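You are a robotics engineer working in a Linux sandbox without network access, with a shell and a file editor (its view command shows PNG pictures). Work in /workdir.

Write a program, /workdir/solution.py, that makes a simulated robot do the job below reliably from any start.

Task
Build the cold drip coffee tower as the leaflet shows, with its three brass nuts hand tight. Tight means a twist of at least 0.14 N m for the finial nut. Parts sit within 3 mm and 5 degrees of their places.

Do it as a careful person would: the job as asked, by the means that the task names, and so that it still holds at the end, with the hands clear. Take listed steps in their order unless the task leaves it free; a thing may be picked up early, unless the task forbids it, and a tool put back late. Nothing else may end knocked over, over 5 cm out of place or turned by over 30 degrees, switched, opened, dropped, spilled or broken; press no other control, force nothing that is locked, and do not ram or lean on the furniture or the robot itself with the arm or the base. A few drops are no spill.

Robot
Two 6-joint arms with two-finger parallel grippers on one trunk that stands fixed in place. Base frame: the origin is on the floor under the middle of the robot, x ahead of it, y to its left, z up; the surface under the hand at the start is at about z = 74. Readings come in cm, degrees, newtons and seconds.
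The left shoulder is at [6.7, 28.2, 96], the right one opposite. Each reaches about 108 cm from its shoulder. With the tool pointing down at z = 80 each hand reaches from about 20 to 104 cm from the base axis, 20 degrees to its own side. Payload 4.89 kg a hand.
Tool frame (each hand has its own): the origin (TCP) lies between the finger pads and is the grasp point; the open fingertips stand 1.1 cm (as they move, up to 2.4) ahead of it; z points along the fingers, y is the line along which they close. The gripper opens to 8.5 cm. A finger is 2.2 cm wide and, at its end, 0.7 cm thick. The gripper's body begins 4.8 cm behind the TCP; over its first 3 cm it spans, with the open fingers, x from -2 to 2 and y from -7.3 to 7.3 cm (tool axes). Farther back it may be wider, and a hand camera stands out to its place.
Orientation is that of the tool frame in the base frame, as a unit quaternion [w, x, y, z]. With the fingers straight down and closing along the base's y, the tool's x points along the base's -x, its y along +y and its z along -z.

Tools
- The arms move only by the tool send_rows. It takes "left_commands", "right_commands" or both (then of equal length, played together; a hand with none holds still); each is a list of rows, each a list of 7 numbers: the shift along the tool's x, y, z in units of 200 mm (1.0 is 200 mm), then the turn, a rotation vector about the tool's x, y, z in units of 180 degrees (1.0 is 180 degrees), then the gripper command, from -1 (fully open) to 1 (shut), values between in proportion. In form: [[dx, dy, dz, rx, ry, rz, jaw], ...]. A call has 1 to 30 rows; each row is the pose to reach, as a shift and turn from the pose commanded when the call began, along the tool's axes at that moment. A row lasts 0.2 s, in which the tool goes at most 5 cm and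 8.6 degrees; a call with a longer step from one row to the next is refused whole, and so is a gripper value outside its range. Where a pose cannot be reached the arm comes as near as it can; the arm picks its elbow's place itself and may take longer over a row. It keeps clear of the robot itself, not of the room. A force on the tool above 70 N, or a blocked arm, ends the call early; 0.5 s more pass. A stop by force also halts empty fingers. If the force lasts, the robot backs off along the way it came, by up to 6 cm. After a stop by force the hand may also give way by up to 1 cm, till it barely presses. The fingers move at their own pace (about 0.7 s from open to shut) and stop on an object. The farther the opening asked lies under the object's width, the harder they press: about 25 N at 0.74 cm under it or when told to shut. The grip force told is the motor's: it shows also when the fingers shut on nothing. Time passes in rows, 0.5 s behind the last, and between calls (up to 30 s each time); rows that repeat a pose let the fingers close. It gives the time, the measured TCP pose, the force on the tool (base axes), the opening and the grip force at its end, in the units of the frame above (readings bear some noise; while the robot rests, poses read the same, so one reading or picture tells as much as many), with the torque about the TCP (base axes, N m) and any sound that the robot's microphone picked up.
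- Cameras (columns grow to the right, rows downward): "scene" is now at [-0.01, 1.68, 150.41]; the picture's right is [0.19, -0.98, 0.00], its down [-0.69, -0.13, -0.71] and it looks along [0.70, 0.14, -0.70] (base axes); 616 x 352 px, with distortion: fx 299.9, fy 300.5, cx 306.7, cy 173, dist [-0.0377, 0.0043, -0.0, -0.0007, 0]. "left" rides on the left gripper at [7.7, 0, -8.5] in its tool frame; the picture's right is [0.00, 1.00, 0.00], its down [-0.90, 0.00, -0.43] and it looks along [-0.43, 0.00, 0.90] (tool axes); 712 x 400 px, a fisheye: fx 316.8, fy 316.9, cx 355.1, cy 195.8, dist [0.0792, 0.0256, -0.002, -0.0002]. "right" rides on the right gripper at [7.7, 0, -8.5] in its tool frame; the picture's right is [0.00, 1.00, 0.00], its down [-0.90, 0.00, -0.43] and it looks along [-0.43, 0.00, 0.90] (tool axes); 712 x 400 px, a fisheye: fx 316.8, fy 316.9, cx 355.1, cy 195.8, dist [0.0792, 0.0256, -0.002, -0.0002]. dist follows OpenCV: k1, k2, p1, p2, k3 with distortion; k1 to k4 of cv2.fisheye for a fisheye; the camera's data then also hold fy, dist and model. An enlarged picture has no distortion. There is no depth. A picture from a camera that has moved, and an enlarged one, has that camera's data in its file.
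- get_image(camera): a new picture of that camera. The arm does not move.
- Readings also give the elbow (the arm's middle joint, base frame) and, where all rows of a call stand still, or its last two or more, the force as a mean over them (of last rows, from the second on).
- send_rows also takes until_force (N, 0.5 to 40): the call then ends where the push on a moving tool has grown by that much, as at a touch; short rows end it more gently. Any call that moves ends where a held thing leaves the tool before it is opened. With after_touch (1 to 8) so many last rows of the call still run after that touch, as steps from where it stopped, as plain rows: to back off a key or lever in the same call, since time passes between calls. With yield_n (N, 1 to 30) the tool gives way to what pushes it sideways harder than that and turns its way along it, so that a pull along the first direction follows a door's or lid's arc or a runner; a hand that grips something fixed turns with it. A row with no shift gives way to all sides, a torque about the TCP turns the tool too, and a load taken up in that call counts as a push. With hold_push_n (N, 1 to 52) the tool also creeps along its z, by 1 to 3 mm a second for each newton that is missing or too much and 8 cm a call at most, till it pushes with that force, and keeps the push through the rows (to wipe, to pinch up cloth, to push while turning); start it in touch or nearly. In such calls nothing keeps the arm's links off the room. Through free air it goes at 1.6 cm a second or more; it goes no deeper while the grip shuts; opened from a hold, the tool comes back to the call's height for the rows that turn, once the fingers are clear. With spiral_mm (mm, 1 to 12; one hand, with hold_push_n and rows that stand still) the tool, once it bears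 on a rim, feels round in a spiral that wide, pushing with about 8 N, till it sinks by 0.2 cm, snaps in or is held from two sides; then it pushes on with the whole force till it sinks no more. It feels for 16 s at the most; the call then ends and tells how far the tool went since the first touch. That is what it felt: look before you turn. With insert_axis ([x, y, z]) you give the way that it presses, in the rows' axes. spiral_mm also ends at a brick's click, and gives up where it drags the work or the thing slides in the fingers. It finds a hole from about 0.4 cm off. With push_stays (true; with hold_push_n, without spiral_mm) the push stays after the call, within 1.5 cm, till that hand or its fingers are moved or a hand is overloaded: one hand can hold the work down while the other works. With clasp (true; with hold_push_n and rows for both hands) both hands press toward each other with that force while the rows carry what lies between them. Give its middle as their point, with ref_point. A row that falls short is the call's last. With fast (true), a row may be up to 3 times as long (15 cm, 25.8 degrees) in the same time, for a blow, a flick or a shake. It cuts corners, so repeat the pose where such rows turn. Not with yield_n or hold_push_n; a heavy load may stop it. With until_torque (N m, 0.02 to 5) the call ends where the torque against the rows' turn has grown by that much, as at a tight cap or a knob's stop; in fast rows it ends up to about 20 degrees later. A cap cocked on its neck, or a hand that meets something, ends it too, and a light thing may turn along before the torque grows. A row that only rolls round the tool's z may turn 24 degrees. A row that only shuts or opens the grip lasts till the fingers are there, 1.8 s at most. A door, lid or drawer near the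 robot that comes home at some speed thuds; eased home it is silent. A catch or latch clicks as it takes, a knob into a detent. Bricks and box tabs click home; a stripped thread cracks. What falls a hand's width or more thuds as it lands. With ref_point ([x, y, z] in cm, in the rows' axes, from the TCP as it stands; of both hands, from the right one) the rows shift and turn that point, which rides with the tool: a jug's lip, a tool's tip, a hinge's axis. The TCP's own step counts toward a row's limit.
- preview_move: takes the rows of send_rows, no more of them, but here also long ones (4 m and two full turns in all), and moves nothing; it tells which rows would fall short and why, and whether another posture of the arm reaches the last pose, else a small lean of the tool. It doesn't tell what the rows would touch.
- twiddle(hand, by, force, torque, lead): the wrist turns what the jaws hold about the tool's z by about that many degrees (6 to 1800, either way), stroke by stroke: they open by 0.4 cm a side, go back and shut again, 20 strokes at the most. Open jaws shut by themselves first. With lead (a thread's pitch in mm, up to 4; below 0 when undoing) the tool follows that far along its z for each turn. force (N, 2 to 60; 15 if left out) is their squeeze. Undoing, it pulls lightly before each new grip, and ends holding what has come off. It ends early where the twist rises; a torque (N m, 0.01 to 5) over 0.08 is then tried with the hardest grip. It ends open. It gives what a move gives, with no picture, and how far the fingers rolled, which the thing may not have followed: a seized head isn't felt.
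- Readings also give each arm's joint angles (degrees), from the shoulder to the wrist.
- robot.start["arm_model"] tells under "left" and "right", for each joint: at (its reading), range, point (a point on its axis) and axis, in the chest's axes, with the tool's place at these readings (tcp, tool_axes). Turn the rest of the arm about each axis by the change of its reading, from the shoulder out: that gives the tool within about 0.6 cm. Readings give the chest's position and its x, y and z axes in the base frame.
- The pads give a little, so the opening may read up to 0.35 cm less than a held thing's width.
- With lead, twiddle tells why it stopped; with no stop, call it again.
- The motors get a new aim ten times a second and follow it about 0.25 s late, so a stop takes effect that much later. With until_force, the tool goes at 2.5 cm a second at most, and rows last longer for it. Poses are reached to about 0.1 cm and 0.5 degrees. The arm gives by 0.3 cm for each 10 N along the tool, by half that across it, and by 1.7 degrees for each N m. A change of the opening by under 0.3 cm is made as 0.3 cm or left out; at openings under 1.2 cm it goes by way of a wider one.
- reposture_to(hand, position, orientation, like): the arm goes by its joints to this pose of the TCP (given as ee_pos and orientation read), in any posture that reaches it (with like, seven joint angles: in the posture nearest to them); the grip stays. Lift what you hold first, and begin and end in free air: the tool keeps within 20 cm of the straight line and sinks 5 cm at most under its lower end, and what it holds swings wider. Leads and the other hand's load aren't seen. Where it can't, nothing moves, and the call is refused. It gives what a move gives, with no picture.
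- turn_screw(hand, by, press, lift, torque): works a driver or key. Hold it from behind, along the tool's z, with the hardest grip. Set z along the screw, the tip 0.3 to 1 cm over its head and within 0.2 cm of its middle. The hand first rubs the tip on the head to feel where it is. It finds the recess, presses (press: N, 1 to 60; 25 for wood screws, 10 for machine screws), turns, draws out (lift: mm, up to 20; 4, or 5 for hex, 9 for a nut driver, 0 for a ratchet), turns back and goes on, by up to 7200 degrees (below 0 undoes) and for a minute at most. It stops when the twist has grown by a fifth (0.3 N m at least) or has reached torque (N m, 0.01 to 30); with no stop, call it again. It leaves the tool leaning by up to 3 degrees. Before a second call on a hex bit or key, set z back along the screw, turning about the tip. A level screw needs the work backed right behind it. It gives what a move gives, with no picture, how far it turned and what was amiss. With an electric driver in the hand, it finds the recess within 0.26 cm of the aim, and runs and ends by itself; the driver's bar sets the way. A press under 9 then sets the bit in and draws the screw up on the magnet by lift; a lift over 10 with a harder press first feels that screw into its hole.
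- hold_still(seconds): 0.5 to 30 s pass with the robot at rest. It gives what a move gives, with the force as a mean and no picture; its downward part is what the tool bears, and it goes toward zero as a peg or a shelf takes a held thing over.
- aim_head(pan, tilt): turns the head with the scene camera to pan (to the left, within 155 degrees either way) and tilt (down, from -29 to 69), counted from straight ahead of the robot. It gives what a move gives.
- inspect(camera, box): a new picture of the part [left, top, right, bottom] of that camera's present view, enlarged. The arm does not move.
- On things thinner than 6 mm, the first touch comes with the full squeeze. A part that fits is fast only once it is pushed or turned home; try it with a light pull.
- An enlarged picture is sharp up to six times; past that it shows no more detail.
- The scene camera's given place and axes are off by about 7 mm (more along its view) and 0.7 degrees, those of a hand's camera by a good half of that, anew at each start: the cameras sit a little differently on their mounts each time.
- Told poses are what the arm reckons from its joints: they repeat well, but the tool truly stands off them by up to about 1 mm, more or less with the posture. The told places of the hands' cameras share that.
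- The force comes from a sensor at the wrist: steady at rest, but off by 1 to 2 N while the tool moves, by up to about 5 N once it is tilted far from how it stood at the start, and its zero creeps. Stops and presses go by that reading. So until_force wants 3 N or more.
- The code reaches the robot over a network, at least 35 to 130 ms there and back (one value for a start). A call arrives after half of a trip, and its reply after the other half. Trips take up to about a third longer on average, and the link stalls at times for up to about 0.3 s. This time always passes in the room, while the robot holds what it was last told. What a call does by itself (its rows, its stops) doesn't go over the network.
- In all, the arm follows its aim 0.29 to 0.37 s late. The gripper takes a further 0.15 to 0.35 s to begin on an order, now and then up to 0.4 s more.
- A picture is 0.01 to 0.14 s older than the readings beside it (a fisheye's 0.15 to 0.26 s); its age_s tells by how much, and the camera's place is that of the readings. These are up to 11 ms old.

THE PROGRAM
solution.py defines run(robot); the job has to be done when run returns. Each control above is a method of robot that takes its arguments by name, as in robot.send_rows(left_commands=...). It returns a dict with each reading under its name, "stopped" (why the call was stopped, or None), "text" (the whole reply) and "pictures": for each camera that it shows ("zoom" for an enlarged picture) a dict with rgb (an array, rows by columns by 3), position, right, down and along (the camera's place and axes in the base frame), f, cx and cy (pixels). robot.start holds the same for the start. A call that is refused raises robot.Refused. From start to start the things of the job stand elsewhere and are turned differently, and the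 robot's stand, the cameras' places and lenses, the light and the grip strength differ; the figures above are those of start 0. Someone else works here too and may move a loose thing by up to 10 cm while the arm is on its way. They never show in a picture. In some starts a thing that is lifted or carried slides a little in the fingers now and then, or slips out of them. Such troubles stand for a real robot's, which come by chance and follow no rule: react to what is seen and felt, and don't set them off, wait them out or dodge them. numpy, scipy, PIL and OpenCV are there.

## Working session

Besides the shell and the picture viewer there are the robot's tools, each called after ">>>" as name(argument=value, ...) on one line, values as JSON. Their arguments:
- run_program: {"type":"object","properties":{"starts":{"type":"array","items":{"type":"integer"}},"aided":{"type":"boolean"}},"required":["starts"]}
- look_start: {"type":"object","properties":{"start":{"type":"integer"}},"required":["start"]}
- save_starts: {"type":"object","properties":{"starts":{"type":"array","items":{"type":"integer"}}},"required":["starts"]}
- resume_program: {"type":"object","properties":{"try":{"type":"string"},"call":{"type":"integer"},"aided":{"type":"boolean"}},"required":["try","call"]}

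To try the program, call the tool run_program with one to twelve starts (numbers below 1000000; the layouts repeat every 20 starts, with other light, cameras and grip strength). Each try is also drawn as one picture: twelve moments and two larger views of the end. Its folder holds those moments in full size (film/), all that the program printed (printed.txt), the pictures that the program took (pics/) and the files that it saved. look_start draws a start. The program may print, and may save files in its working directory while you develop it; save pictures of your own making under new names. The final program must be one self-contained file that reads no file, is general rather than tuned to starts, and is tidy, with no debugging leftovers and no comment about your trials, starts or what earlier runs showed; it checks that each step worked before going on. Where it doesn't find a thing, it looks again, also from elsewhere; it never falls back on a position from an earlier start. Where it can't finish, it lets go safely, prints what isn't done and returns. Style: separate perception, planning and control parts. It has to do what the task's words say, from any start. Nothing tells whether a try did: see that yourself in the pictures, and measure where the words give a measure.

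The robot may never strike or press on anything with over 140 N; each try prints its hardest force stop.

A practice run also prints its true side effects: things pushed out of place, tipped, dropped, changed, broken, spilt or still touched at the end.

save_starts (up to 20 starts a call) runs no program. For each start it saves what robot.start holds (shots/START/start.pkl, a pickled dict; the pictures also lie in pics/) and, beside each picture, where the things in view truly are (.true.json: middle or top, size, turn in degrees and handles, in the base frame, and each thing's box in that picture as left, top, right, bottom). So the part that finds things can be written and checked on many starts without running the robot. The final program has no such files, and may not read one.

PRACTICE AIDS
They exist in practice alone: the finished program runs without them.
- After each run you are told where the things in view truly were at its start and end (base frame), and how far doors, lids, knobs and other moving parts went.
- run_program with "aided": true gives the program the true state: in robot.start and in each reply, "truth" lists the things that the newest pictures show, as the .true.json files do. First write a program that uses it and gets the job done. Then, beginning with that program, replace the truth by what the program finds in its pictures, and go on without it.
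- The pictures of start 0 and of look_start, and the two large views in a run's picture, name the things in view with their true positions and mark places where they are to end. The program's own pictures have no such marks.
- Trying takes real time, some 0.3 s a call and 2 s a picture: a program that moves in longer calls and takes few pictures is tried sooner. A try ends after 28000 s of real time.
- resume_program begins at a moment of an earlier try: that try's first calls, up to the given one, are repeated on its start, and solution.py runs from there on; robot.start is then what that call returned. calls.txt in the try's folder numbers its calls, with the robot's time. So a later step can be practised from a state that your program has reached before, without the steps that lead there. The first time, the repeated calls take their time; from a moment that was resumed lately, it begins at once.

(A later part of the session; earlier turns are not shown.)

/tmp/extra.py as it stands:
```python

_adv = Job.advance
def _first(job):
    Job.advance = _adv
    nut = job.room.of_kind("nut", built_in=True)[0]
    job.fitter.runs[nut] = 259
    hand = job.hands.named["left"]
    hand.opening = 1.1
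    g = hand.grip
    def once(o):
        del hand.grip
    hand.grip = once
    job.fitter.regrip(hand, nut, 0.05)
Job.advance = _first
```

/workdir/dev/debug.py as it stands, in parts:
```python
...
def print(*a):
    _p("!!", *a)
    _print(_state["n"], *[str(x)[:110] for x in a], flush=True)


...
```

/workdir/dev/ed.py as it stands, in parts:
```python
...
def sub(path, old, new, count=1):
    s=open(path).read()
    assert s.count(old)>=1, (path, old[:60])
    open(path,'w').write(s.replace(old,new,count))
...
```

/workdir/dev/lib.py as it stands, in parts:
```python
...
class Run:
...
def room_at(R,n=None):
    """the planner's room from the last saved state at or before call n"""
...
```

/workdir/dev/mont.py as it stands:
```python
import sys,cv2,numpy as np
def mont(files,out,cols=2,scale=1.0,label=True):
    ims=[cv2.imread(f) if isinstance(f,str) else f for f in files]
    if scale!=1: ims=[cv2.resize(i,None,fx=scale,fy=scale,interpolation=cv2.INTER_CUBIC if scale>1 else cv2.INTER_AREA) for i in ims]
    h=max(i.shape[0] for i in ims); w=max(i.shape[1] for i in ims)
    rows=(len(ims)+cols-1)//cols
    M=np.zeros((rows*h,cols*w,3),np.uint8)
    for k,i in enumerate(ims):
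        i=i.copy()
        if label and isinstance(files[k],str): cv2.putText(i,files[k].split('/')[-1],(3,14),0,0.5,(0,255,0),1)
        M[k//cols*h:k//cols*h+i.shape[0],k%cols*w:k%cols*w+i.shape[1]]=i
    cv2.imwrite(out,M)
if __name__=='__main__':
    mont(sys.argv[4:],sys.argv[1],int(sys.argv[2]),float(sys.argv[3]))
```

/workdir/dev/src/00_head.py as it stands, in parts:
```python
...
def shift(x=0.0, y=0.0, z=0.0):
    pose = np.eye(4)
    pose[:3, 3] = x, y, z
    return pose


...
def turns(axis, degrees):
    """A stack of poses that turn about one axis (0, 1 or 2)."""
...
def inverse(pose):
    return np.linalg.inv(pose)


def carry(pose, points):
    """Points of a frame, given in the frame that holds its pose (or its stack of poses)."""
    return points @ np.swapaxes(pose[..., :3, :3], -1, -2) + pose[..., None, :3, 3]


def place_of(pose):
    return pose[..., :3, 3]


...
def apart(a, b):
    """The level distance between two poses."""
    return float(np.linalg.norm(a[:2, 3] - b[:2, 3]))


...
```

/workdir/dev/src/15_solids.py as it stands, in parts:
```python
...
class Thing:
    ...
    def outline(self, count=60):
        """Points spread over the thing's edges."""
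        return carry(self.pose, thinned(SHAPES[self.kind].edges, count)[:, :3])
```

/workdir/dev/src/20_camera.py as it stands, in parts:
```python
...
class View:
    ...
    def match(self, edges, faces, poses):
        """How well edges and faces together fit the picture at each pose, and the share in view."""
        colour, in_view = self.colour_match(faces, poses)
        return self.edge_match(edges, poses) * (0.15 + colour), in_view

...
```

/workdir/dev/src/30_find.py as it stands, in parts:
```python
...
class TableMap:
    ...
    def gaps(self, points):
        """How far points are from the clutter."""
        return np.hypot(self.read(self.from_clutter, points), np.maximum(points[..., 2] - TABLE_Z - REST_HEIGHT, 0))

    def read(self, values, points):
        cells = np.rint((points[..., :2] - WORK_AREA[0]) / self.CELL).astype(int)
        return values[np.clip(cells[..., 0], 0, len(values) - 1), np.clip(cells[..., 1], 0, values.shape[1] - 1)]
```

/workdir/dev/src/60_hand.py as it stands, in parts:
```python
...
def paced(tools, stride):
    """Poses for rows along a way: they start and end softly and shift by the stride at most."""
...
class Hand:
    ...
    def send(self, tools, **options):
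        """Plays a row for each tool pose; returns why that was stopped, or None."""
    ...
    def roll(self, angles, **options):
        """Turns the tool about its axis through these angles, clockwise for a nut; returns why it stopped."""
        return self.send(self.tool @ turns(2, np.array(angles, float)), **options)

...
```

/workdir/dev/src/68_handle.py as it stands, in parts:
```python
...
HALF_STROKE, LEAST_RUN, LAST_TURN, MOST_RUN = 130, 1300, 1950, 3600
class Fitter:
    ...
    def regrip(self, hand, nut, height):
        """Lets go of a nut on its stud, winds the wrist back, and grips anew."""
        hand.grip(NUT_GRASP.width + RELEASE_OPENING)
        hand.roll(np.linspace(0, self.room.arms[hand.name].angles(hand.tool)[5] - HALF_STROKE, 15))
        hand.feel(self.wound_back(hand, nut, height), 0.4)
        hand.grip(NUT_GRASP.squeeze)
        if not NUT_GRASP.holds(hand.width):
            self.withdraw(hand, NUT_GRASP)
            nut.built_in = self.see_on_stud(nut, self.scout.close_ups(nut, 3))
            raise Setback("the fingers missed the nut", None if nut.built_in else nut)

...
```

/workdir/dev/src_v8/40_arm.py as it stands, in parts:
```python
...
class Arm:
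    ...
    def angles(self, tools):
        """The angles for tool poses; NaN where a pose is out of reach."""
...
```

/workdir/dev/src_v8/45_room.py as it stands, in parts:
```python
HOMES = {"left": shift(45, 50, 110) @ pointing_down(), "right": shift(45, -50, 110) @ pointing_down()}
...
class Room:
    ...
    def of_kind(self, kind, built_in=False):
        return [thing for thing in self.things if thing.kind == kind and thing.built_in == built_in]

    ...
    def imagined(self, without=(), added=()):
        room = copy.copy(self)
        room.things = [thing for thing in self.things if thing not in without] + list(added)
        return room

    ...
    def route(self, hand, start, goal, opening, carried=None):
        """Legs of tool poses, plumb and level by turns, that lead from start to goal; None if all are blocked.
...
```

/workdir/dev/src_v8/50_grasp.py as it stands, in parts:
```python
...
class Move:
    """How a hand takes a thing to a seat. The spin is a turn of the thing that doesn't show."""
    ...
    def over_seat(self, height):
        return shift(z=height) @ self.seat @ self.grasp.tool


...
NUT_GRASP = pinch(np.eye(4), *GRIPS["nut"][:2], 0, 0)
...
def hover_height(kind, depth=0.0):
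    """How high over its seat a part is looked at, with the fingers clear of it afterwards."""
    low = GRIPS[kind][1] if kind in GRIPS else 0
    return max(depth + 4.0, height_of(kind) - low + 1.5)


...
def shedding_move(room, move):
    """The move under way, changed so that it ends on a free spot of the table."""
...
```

```bash
cd /workdir; head -120 runs/045_start75/debug.txt | cut -c1-200; grep -h "stroke#" runs/04[02]_start*/debug.txt | awk '{print $2}' | head -0
```

```text
   feel#386 free off [ 0.03  0.05 -0.01] F [-0.5  0.1 -0.7] T [-0.05  0.01 -0.01]
   see#391 nut* at [ 71.21  14.7  100.7 ] moved [-0.05 -0.09  0.  ] rot [-0. -0. -0.] score 0.98
!! Setback: the fingers missed the nut
[391 t=1046] TIGHTEN [ 71.21  14.7  100.77]
   see#393 nut* at [ 71.2   14.68 100.7 ] moved [-0.01 -0.02  0.  ] rot [ 0.  0. -0.] score 0.95
   feel#397 free off [ 0.04 -0.    0.05] F [-1.   0.1 -0.2] T [-0.02 -0.16  0.03]
   grip 1.10 -> 2.21 24N F [-0.9  0.   0.1]
   stroke#400 518 False at [ 71.25  14.65 103.08] F [-1.   0.2 11.3] T [0.   0.09 0.03]
   feel#403 free off [-0.04  0.09 -0.01] F [ 0.1  0.3 -1. ] T [-0.04  0.01  0.  ]
   grip 1.10 -> 2.21 23N F [ 0.1  0.2 -1.3]
   stroke#406 776 False at [ 71.17  14.68 102.83] F [-1.1 -0.1  8.7] T [ 0.02 -0.06  0.03]
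   feel#409 free off [ 0.07  0.08 -0.09] F [-0.5 -0.2 -0.5] T [-0.06 -0.07 -0.01]
   see#414 nut* at [ 71.23  14.73 100.55] moved [0.02 0.04 0.  ] rot [-0. -0. -0.] score 0.98
!! Setback: the fingers missed the nut
[414 t=1104] TIGHTEN [ 71.23  14.73 100.77]
   see#416 nut* at [ 71.23  14.74 100.55] moved [0.01 0.01 0.  ] rot [0. 0. 0.] score 0.93
   feel#420 free off [-0.06 -0.01 -0.05] F [-0.3  0.6 -0.6] T [-0.08 -0.07  0.02]
   grip 1.10 -> 2.21 24N F [0.1 0.7 0.1]
   stroke#423 1035 False at [ 71.18  14.64 102.95] F [-1.3  0.3  9.5] T [-0.03 -0.02  0.02]
   feel#426 free off [-0.06  0.01 -0.14] F [-0.5  0.3 -0.7] T [-0.11  0.01  0.01]
   see#431 nut* at [ 71.25  14.68 100.48] moved [ 0.02 -0.05  0.  ] rot [-0. -0. -0.] score 0.98
!! Setback: the fingers missed the nut
[431 t=1147] TIGHTEN [ 71.25  14.68 100.77]
   see#433 nut* at [ 71.25  14.68 100.48] moved [-0. -0.  0.] rot [0. 0. 0.] score 0.88
   feel#437 free off [-0.02  0.03 -0.  ] F [ 0.5  0.4 -0.2] T [-0.05  0.06  0.02]
   grip 1.10 -> 2.12 24N F [0.3 0.9 0. ]
   stroke#440 1294 False at [ 71.19  14.69 103.09] F [-0.5  0.2  9.1] T [-0.07  0.    0.04]
   feel#443 free off [-0.05 -0.   -0.02] F [ 0.8  0.5 -0.5] T [-0.07  0.1  -0.02]
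   grip 1.10 -> 2.21 23N F [ 0.7  0.5 -0.7]
   stroke#446 1553 False at [ 71.23  14.67 102.87] F [-0.4  0.1  9.3] T [-0.04 -0.04  0.03]
   feel#449 free off [-0.01  0.01 -0.08] F [-0.4 -0.2  0. ] T [-0.04 -0.02  0.  ]
   see#454 nut* at [ 71.24  14.74 100.34] moved [-0.01  0.06  0.  ] rot [-0. -0. -0.] score 0.98
!! Setback: the fingers missed the nut
[454 t=1206] TIGHTEN [ 71.24  14.74 100.77]
   see#456 nut* at [ 71.24  14.71 100.34] moved [ 0.01 -0.03  0.  ] rot [-0.  0. -0.] score 0.91
   feel#460 free off [ 0.01  0.03 -0.  ] F [-0.5  0.9 -0.5] T [-0.13 -0.09  0.02]
   grip 1.10 -> 2.21 24N F [-0.3  0.8 -0.2]
   stroke#463 1811 False at [ 71.24  14.68 102.73] F [-0.8 -0.1 10.6] T [ 0.   -0.02  0.05]
   feel#466 free off [-0.03  0.01 -0.16] F [-0.8 -0.9 -0.1] T [ 0.01 -0.08 -0.01]
   see#471 nut* at [ 71.24  14.71 100.27] moved [-0.01 -0.    0.  ] rot [-0.  0. -0.] score 1.00
!! Setback: the fingers missed the nut
[471 t=1249] TIGHTEN [ 71.24  14.71 100.77]
   see#473 nut* at [ 71.25  14.66 100.27] moved [ 0.01 -0.05  0.  ] rot [-0.  0.  0.] score 0.89
   feel#477 free off [ 0.01 -0.   -0.  ] F [-0.6  1.1 -0.4] T [-0.15 -0.1   0.02]
   grip 1.10 -> 2.16 24N F [-0.5  1.3 -0.2]
   stroke#480 2070 False at [ 71.19  14.67 102.93] F [ 0.2 -0.3  8.9] T [-0.12  0.    0.03]
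   feel#483 free off [ 0.04 -0.02 -0.1 ] F [-0.5  1.  -0.7] T [-0.14 -0.08  0.  ]
   grip 1.10 -> 2.21 25N F [-0.5  0.4 -0.4]
   STOP 486 send_rows stopped in row 16 (left hand): the torque grew by the amount asked; the commanded pose is now the measured one
   stroke#486 2140 True at [ 71.23  14.65 102.69] F [-0.6  1.2 -0.1] T [-0.09  0.08 -0.06]
   feel#489 free off [-0.06  0.04 -0.01] F [-0.1  0.6 -0.6] T [-0.08 -0.04  0.01]
   grip 1.10 -> 2.21 24N F [ 0.6  0.5 -0.7]
   STOP 491 twiddle the twist at the wrist rose to the torque asked for
   TEXT 491 fingers rolled: 53.0 | strokes: 2
   twist#491 True at [ 71.19  14.73 102.93] tilt 0.2 w 3.4
[493 t=1315 cpu=3] FIT nut right pitch 15 from [78.4  -9.2  73.98] to [ 70.4    4.03 100.77]
   see#496 nut at [78.37 -9.22 73.98] moved [-0.02 -0.01  0.  ] rot [ 0. -0.  0.] score 0.95
   feel#498 free off [-0.05 -0.01  0.07] F [-0.7  0.5  1.5] T [-0.11 -0.04 -0.05]
   grip 1.10 -> 2.21 24N F [-0.5  0.6  1.8]
   carry#501 t=1344.0 [ 78. -10.  84.] [77. -6. 84.] [ 77.  -6. 108.] [ 70.   4. 108.]
   held#502 nut slip [-0.    0.05  0.03  0.   -0.48 -0.  ] score 0.47
   see#502 shelf* at [73.93  9.02 99.  ] moved [ 0.01 -0.17 -0.  ] rot [ 0.    0.   -0.18] score 0.79
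   feel#504 free off [ 0.02 -0.01 -0.02] F [ 0.2 -0.1  0.9] T [0.   0.07 0.01]
   feel#506 touch off [-0.01 -0.05  2.03] F [-0.3  0.7  1.7] T [-0.11 -0.01 -0.03]
   proud 0.03 side [ 0.   -0.05]
   see#509 nut* at [ 70.39   3.82 100.77] moved [-0.   -0.05 -0.  ] rot [ 0. -0. -0.] score 0.93
[509 t=1357] TIGHTEN [ 70.39   3.82 100.77]
   see#512 nut* at [ 70.5    3.94 100.77] moved [0.11 0.12 0.  ] rot [ 0.  0. -0.] score 0.96
   feel#516 free off [ 0.04 -0.01  0.01] F [ 0.2  0.7 -0.3] T [-0.1   0.02  0.02]
   grip 1.10 -> 2.12 23N F [-0.4  0.8 -0.4]
   stroke#519 259 False at [ 70.48   3.88 103.22] F [-0.5  0.3 10.3] T [0.04 0.15 0.04]
   feel#522 free off [0.05 0.04 0.01] F [ 0.9  0.6 -0.8] T [-0.07  0.09  0.01]
   grip 1.10 -> 2.21 23N F [ 0.8  0.5 -0.8]
   stroke#525 518 False at [ 70.44   3.93 102.86] F [ 0.1 -0.6  8.1] T [-0.02  0.11  0.04]
   feel#528 free off [-0.05  0.   -0.19] F [ 0.5  1.2 -1. ] T [-0.16  0.06  0.  ]
   grip 1.10 -> 2.21 24N F [ 0.4  1.1 -0.9]
   stroke#531 777 False at [ 70.48   3.89 102.61] F [-0.3  0.9  8.8] T [0.   0.13 0.06]
   feel#534 free off [ 0.01  0.05 -0.49] F [ 0.1  0.7 -1.1] T [-0.09 -0.01  0.02]
   grip 1.10 -> 2.21 24N F [-0.4  1.  -0.7]
   STOP 537 send_rows stopped in row 24 (left hand): the torque grew by the amount asked; the commanded pose is now the measured one
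   stroke#537 976 True at [ 70.46   3.92 102.54] F [ 0.6  0.2 -0.1] T [-0.04  0.04  0.  ]
   feel#540 free off [-0.02  0.   -0.  ] F [ 0.2  0.4 -0.6] T [-0.05  0.02  0.  ]
   grip 1.10 -> 2.12 24N F [ 0.4  0.2 -0.6]
   TEXT 542 fingers rolled: 90.0 | strokes: 2
   twist#542 False at [ 70.47   3.86 102.88] tilt 0.1 w 3.28
   feel#545 free off [-0.02  0.03  0.02] F [ 0.6  0.5 -1.8] T [-0.07  0.06  0.01]
   grip 1.10 -> 2.12 24N F [ 0.4  0.4 -1.7]
   stroke#548 1235 False at [ 70.46   3.93 103.1 ] F [-1.3  0.3  8.6] T [0.03 0.03 0.04]
   feel#551 free off [0.02 0.04 0.02] F [ 0.   0.3 -1.5] T [-0.04  0.    0.02]
   grip 1.10 -> 2.21 24N F [-0.1  0.2 -1.2]
   stroke#554 1493 False at [ 70.45   3.9  102.64] F [-0.4  0.5  8.8] T [0.06 0.11 0.04]
   feel#557 free off [ 0.01  0.05 -0.36] F [ 0.2  0.3 -0.7] T [-0.03  0.01  0.01]
   grip 1.10 -> 2.21 23N F [ 0.4  0.1 -0.9]
   stroke#560 1752 False at [ 70.43   3.95 102.63] F [-0.5  0.5  8.4] T [-0.02 -0.04  0.05]
   feel#563 free off [-0.06  0.11 -0.43] F [ 0.5  0.3 -1.5] T [-0.03  0.05  0.01]
   grip 1.10 -> 2.16 23N F [ 0.4  0.2 -1.2]
   stroke#566 2011 False at [ 70.36   4.01 102.68] F [-0.6 -1.3  8.7] T [-0.08  0.03  0.04]
   feel#569 free off [-0.07  0.03 -0.39] F [ 0.   1.1 -0.5] T [-0.14 -0.02  0.01]
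   grip 1.10 -> 2.21 24N F [ 0.5  0.5 -0.2]
   STOP 572 send_rows stopped in row 16 (left hand): the torque grew by the amount asked; the commanded pose is now the measured one
   stroke#572 2084 True at [ 70.45   3.97 102.65] F [ 1.  -0.2 -0.8] T [-0.1   0.02 -0.04]
   feel#575 free off [ 0.06 -0.02 -0.05] F [ 0.   0.5 -0.5] T [-0.05 -0.01  0.02]
   grip 1.10 -> 2.12 23N F [-1.  -0.4 -0.9]
   STOP 577 twiddle the twist at the wrist rose to the torque asked for
   TEXT 577 fingers rolled: 9.0 | strokes: 2
   twist#577 True at [ 70.51   3.89 102.89] tilt 0.3 w 3.32
[579 t=1556 cpu=4] FIT nut right pitch 15 from [88.14 -1.1  74.  ] to [ 80.17   8.53 100.77]
   see#583 nut at [87.95 -1.33 74.  ] moved [-0.19 -0.23  0.  ] rot [ 0. -0.  0.] score 0.99
   feel#585 free off [ 0.   -0.03  0.05] F [-0.4  0.   1.9] T [-0.09 -0.03 -0.01]
   grip 1.10 -> 2.12 23N F [-0.1 -0.2  1.7]
   carry#588 t=1585.7 [ 86.  -3. 108.] [ 80.   8. 108.]
   held#589 nut slip [ 0.01  0.04  0.04 -0.01 -0.68  0.01] score 0.40
   see#589 shelf* at [73.93  9.02 99.  ] moved [-0.01  0.   -0.  ] rot [0.   0.   0.07] score 0.89
   feel#591 free off [-0.08 -0.    0.02] F [-0.8  0.   1.4] T [-0.06 -0.06 -0.02]
   feel#593 touch off [ 0.01 -0.02  2.02] F [-1.2  0.   2.4] T [-0.1  -0.11 -0.03]
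   proud 0.02 side [ 0.03 -0.01]
   see#596 nut* at [ 80.17   8.54 100.77] moved [ 0.02 -0.   -0.  ] rot [ 0. -0. -0.] score 0.96
[596 t=1598] TIGHTEN [ 80.17   8.54 100.77]
   see#599 nut* at [ 80.27   8.67 100.77] moved [0.1  0.12 0.  ] rot [ 0.  0. -0.] score 1.00
   feel#603 free off [-0.03  0.    0.02] F [ 0.2  0.4 -1.3] T [-0.05  0.02  0.03]
```

```bash
cd /workdir; python - <<'E'
import re,glob,numpy as np
for d in sorted(glob.glob('runs/0[34]*')):
    try: L=open(d+'/debug.txt').read().split('\n')
    except: continue
    z=[];off=[];g=[]
    for i,l in enumerate(L):
        m=re.match(r'\s+stroke#\d+ \d+ False at \[\s*\S+\s+\S+\s+([\d.]+)',l)
        if m:
            z.append(float(m[1])); m2=re.search(r'feel#\d+ \w+ off \[\s*\S+\s+\S+\s+([-\d.]+)',L[i+1]); 
            if m2: off.append(float(m2[1]))
            m3=re.search(r'(\d+)N',L[i-1]); 
            if m3: g.append(int(m3[1]))
    if z: print(d[5:],len(z),'z min/med %.2f %.2f'%(min(z),np.median(z)),'off min %.2f'%min(off or [0]),'grip',np.median(g))
E
```

```text
030_start37 18 z min/med 103.18 103.27 off min -0.06 grip 34.0
034_start41 27 z min/med 103.13 103.27 off min -0.05 grip 24.0
034_start42 27 z min/med 103.21 103.29 off min -0.04 grip 31.0
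034_start43 27 z min/med 103.21 103.28 off min -0.07 grip 31.0
034_start44 27 z min/med 103.19 103.27 off min -0.11 grip 43.0
034_start51 27 z min/med 103.21 103.30 off min -0.06 grip 45.0
034_start53 27 z min/med 103.14 103.27 off min -0.07 grip 33.0
035_start57 27 z min/med 103.19 103.27 off min -0.05 grip nan
036_start44 27 z min/med 103.21 103.31 off min -0.08 grip nan
037_start45 24 z min/med 103.20 103.30 off min -0.07 grip 43.0
037_start46 24 z min/med 103.19 103.27 off min -0.04 grip 28.0
037_start47 24 z min/med 103.20 103.27 off min -0.05 grip 28.0
037_start48 16 z min/med 103.23 103.28 off min -0.05 grip 45.0
037_start49 24 z min/med 103.21 103.28 off min -0.07 grip 34.5
037_start70 24 z min/med 103.19 103.26 off min -0.08 grip 34.0
038_start56 24 z min/med 103.19 103.28 off min -0.05 grip 26.0
038_start62 24 z min/med 103.15 103.25 off min -0.07 grip 25.0
038_start65 24 z min/med 103.22 103.28 off min -0.07 grip 38.5
040_start55 24 z min/med 103.10 103.20 off min -0.06 grip 26.0
040_start58 24 z min/med 103.20 103.31 off min -0.08 grip 43.5
040_start59 24 z min/med 103.22 103.30 off min -0.09 grip 44.5
040_start60 24 z min/med 103.20 103.27 off min -0.08 grip 37.0
040_start61 16 z min/med 103.22 103.28 off min -0.06 grip 36.5
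040_start63 24 z min/med 103.16 103.29 off min -0.06 grip 32.0
040_start64 24 z min/med 103.20 103.27 off min -0.08 grip 44.0
040_start66 22 z min/med 102.68 103.05 off min -0.47 grip 23.0
041_start48 8 z min/med 103.23 103.29 off min -0.04 grip 44.5
042_start67 24 z min/med 103.24 103.31 off min -0.09 grip 35.0
042_start68 24 z min/med 103.23 103.29 off min -0.10 grip 44.5
042_start71 24 z min/med 103.24 103.30 off min -0.06 grip 36.0
042_start72 24 z min/med 103.10 103.25 off min -0.08 grip 28.5
042_start73 24 z min/med 103.18 103.27 off min -0.06 grip 34.0
042_start74 24 z min/med 103.24 103.28 off min -0.08 grip 38.0
042_start75 1 z min/med 102.92 102.92 off min -0.12 grip 23.0
044_start69 24 z min/med 103.15 103.24 off min -0.08 grip 28.0
045_start75 21 z min/med 102.61 102.86 off min -0.52 grip 24.0
numpy/_core/fromnumeric.py:3860: RuntimeWarning: Mean of empty slice.
  return _methods._mean(a, axis=axis, dtype=dtype,
numpy/_core/_methods.py:144: RuntimeWarning: invalid value encountered in scalar divide
  ret = ret.dtype.type(ret / rcount)
```

```bash
cd /workdir; cat > /tmp/e.py <<'E'
exec(open('/workdir/dev/ed.py').read())
sub('68_handle.py','''        hand.roll(np.linspace(0, self.room.arms[hand.name].angles(hand.tool)[5] - HALF_STROKE, 15))
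''','''        # A press may slide the fingers down to the shelf, which they mustn't drag round.
        back = self.room.arms[hand.name].angles(hand.tool)[5] - HALF_STROKE
        hand.send(shift(z=0.6) @ hand.tool @ turns(2, np.r_[0, np.linspace(0, back, 15)]))
''')
E
python /tmp/e.py; python dev/mkresume.py 42 75 384 /tmp/extra.py
```

```text
2702 solution.py
```

>>> resume_program(try="042_start75", call=398)

```text
start 75: the program ran to its end; ended at 1855 s after 297 calls; force stops 0; side effects: none; picture: runs/046_start75/film.png
truly, at the start (base frame, cm): tower foot middle [86.7, 20.0, 75.7], turned -90.0 degrees; long column middle [90.0, -14.8, 82.2], turned -88.0 degrees; studded column middle [84.0, -14.9, 81.2], turned -88.0 degrees; long column middle [90.2, -19.9, 82.2], turned -88.0 degrees; studded column middle [84.2, -20.1, 81.2], turned -88.0 degrees; long column middle [90.3, -25.1, 82.2], turned -88.0 degrees; studded column middle [84.3, -25.3, 81.2], turned -88.0 degrees; tower shelf middle [73.8, 39.4, 76.0], turned 81.0 degrees; tower shelf middle [97.5, 37.0, 76.0], turned -89.0 degrees; carafe middle [92.3, 52.1, 78.0], turned -89.0 degrees; carafe funnel middle [89.2, 61.9, 75.0], turned 163.0 degrees; filter holder middle [70.7, 60.5, 75.5], turned -36.0 degrees; filter disc middle [73.4, -29.5, 75.1], turned -134.0 degrees; amber grounds barrel middle [103.6, -18.0, 76.9], turned -123.0 degrees; drip spreader middle [71.9, -15.7, 74.8], turned 114.0 degrees; drip valve middle [68.6, 8.2, 75.7], turned -143.0 degrees
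truly, at the end (base frame, cm): tower foot middle [75.0, 8.9, 75.7], turned -94.0 degrees; long column middle [80.2, 8.5, 83.2], turned -96.0 degrees; studded column middle [70.5, 3.8, 95.2], turned -98.0 degrees; long column middle [71.3, 14.6, 83.2], turned -95.0 degrees; studded column middle [71.3, 14.6, 95.2], turned -95.0 degrees; long column middle [70.5, 3.8, 83.2], turned -97.0 degrees; studded column middle [80.2, 8.5, 95.2], turned -98.0 degrees; tower shelf middle [75.6, 8.9, 88.4], turned -94.0 degrees; tower shelf middle [75.6, 8.8, 99.6], turned -94.0 degrees; carafe middle [74.0, 9.0, 80.0], turned -123.0 degrees; carafe funnel middle [74.1, 9.0, 84.1], turned 129.0 degrees; filter holder middle [74.0, 9.0, 89.0], turned -70.0 degrees; amber grounds barrel middle [74.0, 9.0, 92.7], turned -111.0 degrees; drip spreader middle [74.0, 9.1, 95.7], turned 130.0 degrees; drip valve middle [74.1, 8.9, 100.5], turned -87.0 degrees; water flask middle [74.1, 8.9, 105.1], turned 66.0 degrees
391 Setback: the fingers missed the nut
681 The tower stands, with its three nuts tight.
```

```bash
cd /workdir; cat dev/simplan.py | head -70; cat > /tmp/esc.py <<'E'
exec(open('/workdir/dev/lib.py').read())
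R=Run(42,75); room,st=room_at(R,413)
tool=R.meta[421]['tool']; nut=min(room.of_kind('nut'),key=lambda t:apart(t.pose,tool))
g=NUT_GRASP; nut.pose=tool@inverse(g.tool)
m=shedding_move(room,Move(nut,'left',g,np.eye(4),None,0))
r=room.imagined([nut]); legs=r.route('left',tool,m.over_seat(hover_height('nut')),2.1,carry(inverse(tool),nut.outline(80)))
rows=[t for leg in legs for t in paced(leg,4.0)]
for i,t in enumerate(rows):
    print(i,place_of(t),room.arms['left'].angles(t).round(),r.gaps('left',t[None],1.1).min().round(2),r.route('left',t,HOMES['left'],1.1) is not None)
E
python /tmp/esc.py
```

```text
exec(open('/workdir/dev/lib.py').read())
S=pickle.load(open('/workdir/dev/stock.pkl','rb')); MP=pickle.load(open('/workdir/dev/maps.pkl','rb'))
def room_of(s):
    st=start_of(s); th=[Thing("full rack" if t[0]=="rack" else t[0],*t[1:]) for t in S[s] if t[0]!='leaflet']; tm=TableMap.__new__(TableMap); vars(tm).update(MP[s])
    room=Room({h:Arm(st,h) for h in HANDS}); room.furnish(th,tm); return room
def do(room,m,hover,log):
    t=m.thing; T=t.pose@m.spin@m.grasp.tool; a=T@shift(z=-m.grasp.back_off); G=m.seat@m.grasp.tool
    if room.route(m.hand,HOMES[m.hand],a,m.grasp.width+1.4) is None: log.append('NOROUTE-IN')
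    car=carry(inverse(m.grasp.tool),thinned(SHAPES[t.kind].edges,80)[:,:3])
    if room.imagined([t]).route(m.hand,way_out(m,shift(z=first_lift(t.kind))@T),shift(z=hover)@G,m.grasp.width,car) is None: log.append('NOROUTE-CARRY')
    if t.kind=='shelf' and t.pose[2,3]>74.4: room.table.add_clutter(t)
    t.pose=landing(t.kind,m.seat)
    if room.route(m.hand,shift(z=hover)@G,HOMES[m.hand],m.grasp.width+.9) is None: log.append('NOROUTE-OUT')
def sim(s,jit=0):
    room=room_of(s); foot=room.of_kind('foot')[0]; log=[]; t0=time.time(); p0=place_of(foot.pose)[:2].round()
    try:
        for it in range(20):
            tow=plan_tow(room,foot)
            if tow is None: break
            if tow.in_the_way:
                m=freeing_move(room,tow.in_the_way[0],keep_off=tow.path)
                do(room,m,hover_height(m.thing.kind),log); log.append('park '+m.thing.kind)
            else:
                h=unit((tow.path[-1]@tow.post-tow.path[0]@tow.post)[:2,3]); m=drawing_move(room,tow.post,tow.leg)
                foot.pose=tow.path[min(10,len(tow.path)-1)]; log.append(f'T{m.hand[0]}{m.grasp.pitch or ""}')
        log.append(f'{p0}->{place_of(foot.pose)[:2].round()}'); foot.built_in=True
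        stages=list(LEAFLET)
        for it in range(50):
            if not stages: break
            m,st=next_move(room,stages); do(room,m,st.hover if st else hover_height(m.thing.kind),log)
            if st: m.thing.built_in=True; stages=[x for x in stages if x is not st]
            if st and st.kind=='nut': log.append('t'+tightening_hand(room,m.thing)[0])
            log.append(f'{m.thing.kind[:4] if st else m.thing.kind[:5].upper()}:{m.hand[0]}{m.grasp.pitch or ""}')
    except (Mishap,Setback) as e: log.append('!!!'+str(e))
    print(s,round(time.time()-t0),' '.join(log),flush=True)
if __name__=='__main__':
    for s in sys.argv[1:]: sim(int(s))
0 [ 71.758  15.385 108.   ] [-11.  29.  63.  -0.  -0.  -2.] 4.15 True
1 [ 72.755  16.527 108.   ] [-10.  30.  62.  -0.  -0.  -2.] 5.35 True
2 [ 73.916  18.479 108.   ] [-8. 30. 61. -0. -0. -1.] 5.45 True
3 [ 74.692  21.395 108.   ] [-6. 30. 61. -0.  0. -0.] 6.65 True
4 [ 74.616  23.663 108.   ] [-4. 29. 63. -0.  0.  1.] 8.17 True
5 [ 74.267  25.137 108.   ] [-3. 28. 64. -0.  0.  1.] 31.26 True
6 [ 74.021  25.855 108.   ] [-2. 27. 65. -0.  0.  1.] 31.04 True
7 [ 74.021  25.855 107.019] [-2. 27. 66. -0.  0.  1.] 30.09 True
8 [ 74.021  25.855 105.058] [-2. 28. 69. -0.  0.  1.] 8.24 True
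9 [ 74.021  25.855 102.116] [-2. 28. 72. -0.  0.  1.] 7.04 True
10 [74.021 25.855 98.194] [-2. 29. 76. -0.  0.  1.] 4.8 True
11 [74.021 25.855 94.271] [-2. 31. 80. -0.  0.  1.] 2.63 True
12 [74.021 25.855 90.349] [-2. 33. 82. -0.  0.  1.] 2.32 True
13 [74.021 25.855 86.427] [-2. 36. 85. -0.  0.  1.] 3.4 True
14 [74.021 25.855 83.485] [-2. 38. 86. -0.  0.  1.] 2.82 True
15 [74.021 25.855 81.523] [-2. 39. 87. -0.  0.  1.] 2.26 True
16 [74.021 25.855 80.543] [-2. 40. 87. -0.  0.  1.] 2.25 True
17 [73.951 26.012 80.543] [-2. 40. 87. -0.  0.  1.] 2.4 True
18 [73.811 26.327 80.543] [-2. 40. 88. -0.  0.  1.] 2.71 True
19 [73.67  26.642 80.543] [-2. 40. 88. -0.  0.  2.] 3.01 True
20 [73.6   26.8   80.543] [-2. 40. 88. -0.  0.  2.] 3.17 True
```

```bash
cd /workdir && cp -r dev/src dev/src_v9 && bash dev/build.sh && wc -l solution.py && cat dev/build.sh && python -c "import ast;ast.parse(open('solution.py').read())" && awk 'length>120{print FILENAME": "FNR}' dev/src/*.py; df -h /workdir | tail -1
```

```text
2702 solution.py
2702 solution.py
cd /workdir; if [ "$1" = final ]; then cat dev/src/*.py > solution.py; else cat dev/src/*.py dev/debug.py > solution.py; fi; python -c "exec(open('solution.py').read())" && wc -l solution.py
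dev/src/30_find.py: 302
dev/src/68_handle.py: 106
/dev/vda        252G  7.5G   74G  10% /
```

```bash
cd /workdir && wc -l dev/src/*.py && cat dev/src/00_head.py dev/src/10_models.py
```

```text
   157 dev/src/00_head.py
   186 dev/src/10_models.py
   120 dev/src/15_solids.py
   265 dev/src/20_camera.py
   330 dev/src/30_find.py
    95 dev/src/35_measure.py
    77 dev/src/40_arm.py
   134 dev/src/45_room.py
   316 dev/src/50_grasp.py
   130 dev/src/55_tow.py
    98 dev/src/58_steps.py
   156 dev/src/60_hand.py
   133 dev/src/65_scout.py
   207 dev/src/68_handle.py
   125 dev/src/70_job.py
  2529 total
"""Builds the cold drip coffee tower in the order of its leaflet.

Parts of this file: geometry, part models, perception, planning, control, the job.
Lengths are in cm, angles in degrees, and a pose is a 4 x 4 matrix in the base frame.
"""
import copy
import itertools
import math
from collections import Counter
from dataclasses import dataclass, replace
from functools import cached_property

import cv2
import numpy as np
from scipy.integrate import cumulative_trapezoid
from scipy.ndimage import gaussian_filter, map_coordinates
from scipy.optimize import linear_sum_assignment
from scipy.spatial.transform import Rotation

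# ======================================================================================
# Geometry
# ======================================================================================

HANDS = ("left", "right")
TABLE_Z = 74.0
UP = np.array([0.0, 0.0, 1.0])


def shift(x=0.0, y=0.0, z=0.0):
    pose = np.eye(4)
    pose[:3, 3] = x, y, z
    return pose


def turn(x=0.0, y=0.0, z=0.0):
    """The pose that turns by this rotation vector."""
    pose = np.eye(4)
    pose[:3, :3] = cv2.Rodrigues(np.radians([x, y, z]))[0]
    return pose


def turns(axis, degrees):
    """A stack of poses that turn about one axis (0, 1 or 2)."""
    angles = np.radians(degrees)
    poses = np.zeros(np.shape(angles) + (4, 4)) + np.eye(4)
    i, j = (axis + 1) % 3, (axis + 2) % 3
    poses[..., i, i] = poses[..., j, j] = np.cos(angles)
    poses[..., j, i], poses[..., i, j] = np.sin(angles), -np.sin(angles)
    return poses


def shifts(axis, lengths):
    """A stack of poses that shift along one axis."""
    poses = np.zeros(np.shape(lengths) + (4, 4)) + np.eye(4)
    poses[..., axis, 3] = lengths
    return poses


def combined(*stacks):
    """Every product of one pose from each stack."""
    poses = np.eye(4)[None]
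    for stack in stacks:
        poses = (poses[:, None] @ stack).reshape(-1, 4, 4)
    return poses


def step(values):
    """The pose made of three shifts and a rotation vector."""
    return shift(*values[:3]) @ turn(*values[3:])


def step_values(pose):
    return np.r_[pose[:3, 3], Rotation.from_matrix(pose[:3, :3]).as_rotvec(degrees=True)]


def between(a, b, share):
    return a @ step(share * step_values(inverse(a) @ b))


def inverse(pose):
    return np.linalg.inv(pose)


def carry(pose, points):
    """Points of a frame, given in the frame that holds its pose (or its stack of poses)."""
    return points @ np.swapaxes(pose[..., :3, :3], -1, -2) + pose[..., None, :3, 3]


def place_of(pose):
    return pose[..., :3, 3]


def yaw_of(pose):
    return math.degrees(math.atan2(pose[1, 0], pose[0, 0]))


def tilt_of(pose):
    return math.degrees(math.acos(np.clip(pose[2, 2], -1, 1)))


def angle_between(a, b):
    return float(np.linalg.norm(step_values(inverse(a) @ b)[3:]))


def level(pose):
    """The upright pose at the same place and yaw."""
    return shift(*place_of(pose)) @ turn(z=yaw_of(pose))


def apart(a, b):
    """The level distance between two poses."""
    return float(np.linalg.norm(a[:2, 3] - b[:2, 3]))


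def unit(vectors):
    return vectors / np.maximum(np.linalg.norm(vectors, axis=-1, keepdims=True), 1e-9)


def thinned(rows, count):
    return rows[np.linspace(0, len(rows) - 1, min(count, len(rows))).astype(int)]


def first_of(options):
    """The first of some options that isn't None."""
    return next(filter(None, options), None)


def lattice(*axes):
    """Every row of one value from each axis."""
    return np.stack(np.meshgrid(*axes, indexing="ij"), -1).reshape(-1, len(axes))


def from_to(first, last):
    return np.linspace(first, last, abs(last - first) + 1).round().astype(int)


def either_way(reach, pace):
    return np.arange(-round(reach / pace), round(reach / pace) + 1) * pace


def pointing_down(yaw=0.0, pitch=0.0):
    """Tool turn: fingers down, leaning by pitch toward the heading yaw, camera behind them."""
    return turn(z=yaw) @ turn(y=180 - pitch)


class Mishap(Exception):
    """The job can't go on."""


class Setback(Exception):
    """A step didn't go as planned, but may be planned anew once the thing concerned is found."""

    def __init__(self, what, thing=None):
        super().__init__(what)
        self.thing = thing


# ======================================================================================
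# Part models
# ======================================================================================

TABLE, BLACK, WALNUT, BEECH, BRASS, AMBER, GLASS, STEEL, CHINA = range(9)


class Shape:
    """What a camera can see of a solid: points on its edges and faces, and its triangles.

    An edge row holds a point, the edge's direction, the normals of its two faces and
    whether it is sharp. A face row holds a point, its normal, its material and its area.
    """

    def __init__(self, edges=(), faces=(), triangles=()):
        self.edges = np.array(edges, float).reshape(-1, 13)
        self.faces = np.array(faces, float).reshape(-1, 8)
        self.triangles = np.array(triangles, float).reshape(-1, 3, 3)

    def __add__(self, other):
        return Shape(np.r_[self.edges, other.edges], np.r_[self.faces, other.faces],
                     np.r_[self.triangles, other.triangles])

    def at(self, pose):
        edges, faces, rot = self.edges.copy(), self.faces.copy(), pose[:3, :3]
        edges[:, :12] = (edges[:, :12].reshape(-1, 3) @ rot.T).reshape(-1, 12)
        faces[:, :6] = (faces[:, :6].reshape(-1, 3) @ rot.T).reshape(-1, 6)
        edges[:, :3] += place_of(pose)
        faces[:, :3] += place_of(pose)
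        return Shape(edges, faces, carry(pose, self.triangles))


def spread(a, b, spacing):
    count = max(1, round(np.linalg.norm(b - a) / spacing))
    return [a + (b - a) * (k + 0.5) / count for k in range(count)]


def edge_rows(a, b, first, second, sharp=True, spacing=0.3):
    return [np.r_[point, unit(b - a), first, second, sharp] for point in spread(a, b, spacing)]


def swept(rings, material, smooth):
    """The skin over a stack of closed rings of corners, listed from the underside on."""
    edges, faces, triangles, see_through = [], [], [], material in (GLASS, AMBER)
    lower, upper = rings[:-1], rings[1:]
    lower_next, upper_next = np.roll(lower, -1, 1), np.roll(upper, -1, 1)
    normals = unit(np.cross(upper_next - lower, upper - lower_next))
    for i, j in np.ndindex(normals.shape[:2]):
        a, b, c, d, normal = lower[i, j], lower_next[i, j], upper_next[i, j], upper[i, j], normals[i, j]
        if i and j % max(1, round(0.2 / max(np.linalg.norm(b - a), 0.02))) == 0:
            before = -normal if see_through else normals[i - 1, j]
            edges += edge_rows(a, b, before, normal, before @ normal < 0.95)
        if abs(normal[2]) < 0.95:
            edges += edge_rows(a, d, normals[i, j - 1], normal, not smooth)
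        if not see_through:
            triangles += [(a, b, c), (a, c, d)]
        if not smooth or j % 2:
            lines = spread(np.r_[a, b], np.r_[d, c], 1.0)
            for line in lines:
                points = spread(line[:3], line[3:], 0.8)
                area = np.linalg.norm(line[3:] - line[:3]) * np.linalg.norm(d - a) * (1 + smooth)
                faces += [np.r_[p, normal, material, area / len(lines) / len(points)] for p in points]
    return Shape(edges, faces, triangles)


def ring(radius, z, count=40):
    angles = np.linspace(0, 2 * np.pi, count, endpoint=False)
    return np.c_[radius * np.cos(angles), radius * np.sin(angles), np.full(count, z)]


def lathe(profile, material):
    """A round body from its outline of (radius, height) corners."""
    return swept(np.array([ring(radius, z) for radius, z in profile]), material, True)


def block(width, depth, profile, material):
    """A square-cornered body from its outline of (inset, height) corners, closed at both ends."""
    signs = np.array([[1, -1], [1, 1], [-1, 1], [-1, -1]])
    halves = [(0, 0, profile[0][1])] + [(width / 2 - e, depth / 2 - e, z) for e, z in profile]
    halves.append((0, 0, profile[-1][1]))
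    rings = [np.c_[signs * (x, y), np.full(4, z)] for x, y, z in halves]
    return swept(np.array(rings), material, False)


def slab(width, depth, low, high, material):
    return block(width, depth, [(0, low), (0, high)], material)


def drawn(corners, normals):
    """A closed line on a surface: the rim of a hole, a groove, the edge of a mesh."""
    return Shape([row for a, b, normal in zip(corners, np.roll(corners, -1, 0), normals)
                  for row in edge_rows(a, b, normal, normal)])


def circle(radius, z, on_top=True):
    return drawn(ring(radius, z), [UP] * 40 if on_top else ring(1, 0))


def rectangle(x0, y0, x1, y1, z=0.0):
    return drawn(np.array([(x0, y0, z), (x1, y0, z), (x1, y1, z), (x0, y1, z)]), [UP] * 4)


def tenon(low, high, material):
    return block(1.0, 1.0, [(0, low), (0, high - 0.25), (0.11, high)], material)


def total(shapes):
    return sum(shapes, Shape())


# The foot and the shelves have their origin on the tower's axis; the columns stand round it.
POSTS = [shift(0, 6.25), shift(-5.41, -3.125), shift(5.41, -3.125)]
FOOT_MIDDLE, SHELF_MIDDLE = shift(y=0.98), shift(y=1.55)
RACK_SEATS = [("long column" if y > 0 else "studded column", shift(x, y, 1.0))
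              for y in (3.0, -3.0) for x in (-5.2, 0.0, 5.2)]


def foot_shape():
    arc = [(0.19 * (1 - math.sin(a)), 0.19 * (1 - math.cos(a))) for a in np.radians(np.arange(0, 91, 15))]
    outline = [(inset, 0.42 + rise) for inset, rise in arc] + [(inset, 2 - rise) for inset, rise in arc[::-1]]
    corners = np.array([(7.96, -7.26, 1.94), (7.96, 7.26, 1.94), (-7.96, 7.26, 1.94), (-7.96, -7.26, 1.94)])
    plate = (block(16, 14.6, outline, BLACK) + drawn(corners, ring(1, 0, 4) - 0.1 * UP)).at(FOOT_MIDDLE)
    rim = lathe([(4.19, 2), (4.18, 2), (4.18, 2.42), (4.1, 2.5), (3.94, 2.3), (3.94, 2), (3.93, 2)], BRASS)
    return plate + rim + total(tenon(2, 3.5, BRASS).at(post) for post in POSTS)


def shelf_shape():
    shape = slab(14.4, 13, 0, 1.2, WALNUT).at(SHELF_MIDDLE)
    shape.faces = shape.faces[np.hypot(shape.faces[:, 0], shape.faces[:, 1]) > 2.3]
    return shape + circle(2.07, 1.2) + total(rectangle(-0.59, -0.59, 0.59, 0.59, 1.2).at(post) for post in POSTS)


SHAPES = {
    "foot": foot_shape(),
    "shelf": shelf_shape(),
    "long column": slab(2, 2, 0, 11.8, WALNUT) + tenon(11.8, 14.5, WALNUT),
    "studded column": (slab(2, 2, 0, 10, WALNUT) + tenon(10, 11.2, BRASS)
                       + lathe([(0.3, 11.2), (0.3, 12.3), (0.22, 12.4), (0, 12.4)], BRASS)),
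    "carafe": (lathe([(0, 0), (3.8, 0.05), (3.8, 3), (2.38, 5.95)], GLASS)
               + lathe([(2.38, 7.3), (2.38, 7.95), (2.05, 7.95), (2.05, 7.3)], GLASS)
               + lathe([(2.38, 5.95), (2.6, 5.95), (2.6, 7.3), (2.38, 7.3), (2.38, 5.95)], BEECH)),
    "funnel": lathe([(0, 0), (1.85, 0), (1.97, 0.12), (1.97, 0.9), (2.7, 0.9), (2.7, 2), (2.4, 2),
                     (0.5, 0.9), (0.5, 0)], CHINA),
    "filter holder": lathe([(0, 0), (1.82, 0), (1.97, 0.15), (1.97, 1.5), (3, 1.55), (3, 3.08), (2.77, 3.1),
                            (2.65, 2.98), (2.65, 1.9), (0.4, 1.9), (0.3, 1.4)], BLACK) + circle(3.01, 1.9, False),
    "filter disc": lathe([(0, 0), (2.47, 0), (2.57, 0.1), (2.57, 0.3), (2.47, 0.4), (0.6, 0.4), (0.6, 2.1),
                          (0.5, 2.2), (0, 2.2)], STEEL) + circle(2.2, 0.4),
    "barrel": lathe([(2.3, 0), (2.6, 0), (2.6, 5.78), (2.3, 5.78), (2.3, 0), (2.6, 0)], AMBER),
    "spreader": lathe([(0, 0), (2.1, 0), (2.2, 0.1), (2.2, 0.7), (2.7, 0.75), (2.7, 1.68), (2.48, 1.7),
                       (2.4, 1.62), (2.4, 1), (0.5, 1), (0.4, 0.6)], STEEL) + circle(2.71, 1, False),
    "nut": (lathe([(0, 0), (1.08, 0.02), (1.08, 1.4), (1.06, 1.7), (1, 1.9), (0.695, 2.38), (0, 2.6)], BRASS)
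            + circle(1.095, 1.4, False)),
    "valve": lathe([(0, 0), (1.82, 0), (1.97, 0.15), (1.97, 1.4), (2.5, 1.45), (2.5, 1.78), (2.25, 1.8),
                    (2.25, 3.38), (2, 3.4), (1.89, 3.3), (1.89, 1.8), (0.3, 1.8), (0.2, 1.4)], BRASS),
    "water glass": lathe([(0, 0), (1.78, 0), (1.78, 1.8), (2.95, 2.95), (2.95, 9), (2.64, 9), (2.64, 2.95)], GLASS),
    "lid": (lathe([(0, 0), (2.4, 0), (2.52, 0.12), (2.52, 0.8), (2.85, 0.8), (2.95, 0.9), (2.95, 1.3),
                   (2.85, 1.4), (0, 1.4)], WALNUT) + lathe([(0.8, 1.4), (0.8, 2.6), (0.6, 2.8), (0, 2.8)], BRASS)),
}
SHAPES["rack"] = slab(15.6, 11, 0, 1, BEECH)
SHAPES["full rack"] = SHAPES["rack"] + total(SHAPES[kind].at(seat) for kind, seat in RACK_SEATS)


CAMERA_PLACE = np.array([7.7, 0.0, -8.5])
WIDE_OPEN = 8.5


def finger_reach(opening):
    """How far the fingertips stand ahead of the TCP."""
    return float(np.interp(opening, [2.0, 3.4, 5.3, 6.5, 8.5], [2.45, 2.4, 2.1, 1.9, 1.1]))


def finger_spheres(opening):
    """Spheres (x, y, z, radius) that fill the finger on the tool's +y side and its links."""
    pad, tip = opening / 2, finger_reach(opening)
    end = [(x, pad + 0.38, tip - 0.38, 0.38) for x in (-0.72, 0, 0.72)]
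    shaft = [(x, pad + 0.7, tip - back, 0.72) for x in (-0.5, 0.5) for back in (1.2, 1.9, 2.6, 3.3)]
    links = np.linspace((0, pad + 1.6, tip - 5.2, 1.6), (0, 5.2, -7.8, 2.0), 4)
    return np.array(end + shaft + list(links))


def hand_spheres(opening):
    """Spheres that fill the gripper, its camera and its mount, in the tool's frame."""
    finger = finger_spheres(opening)
    body = [(0, -2, -6.8, 2.1), (0, 2, -6.8, 2.1), (-3.6, 0, -10, 2.2), (5, 0, -11, 1.8), (8.1, 0, -9.8, 2.2),
            (0, 0, -12.5, 4.3), (0, 0, -16.5, 4.3), (0, 0, -20.5, 4.5)]
    return np.r_[finger, finger * (1, -1, 1, 1), body]
```

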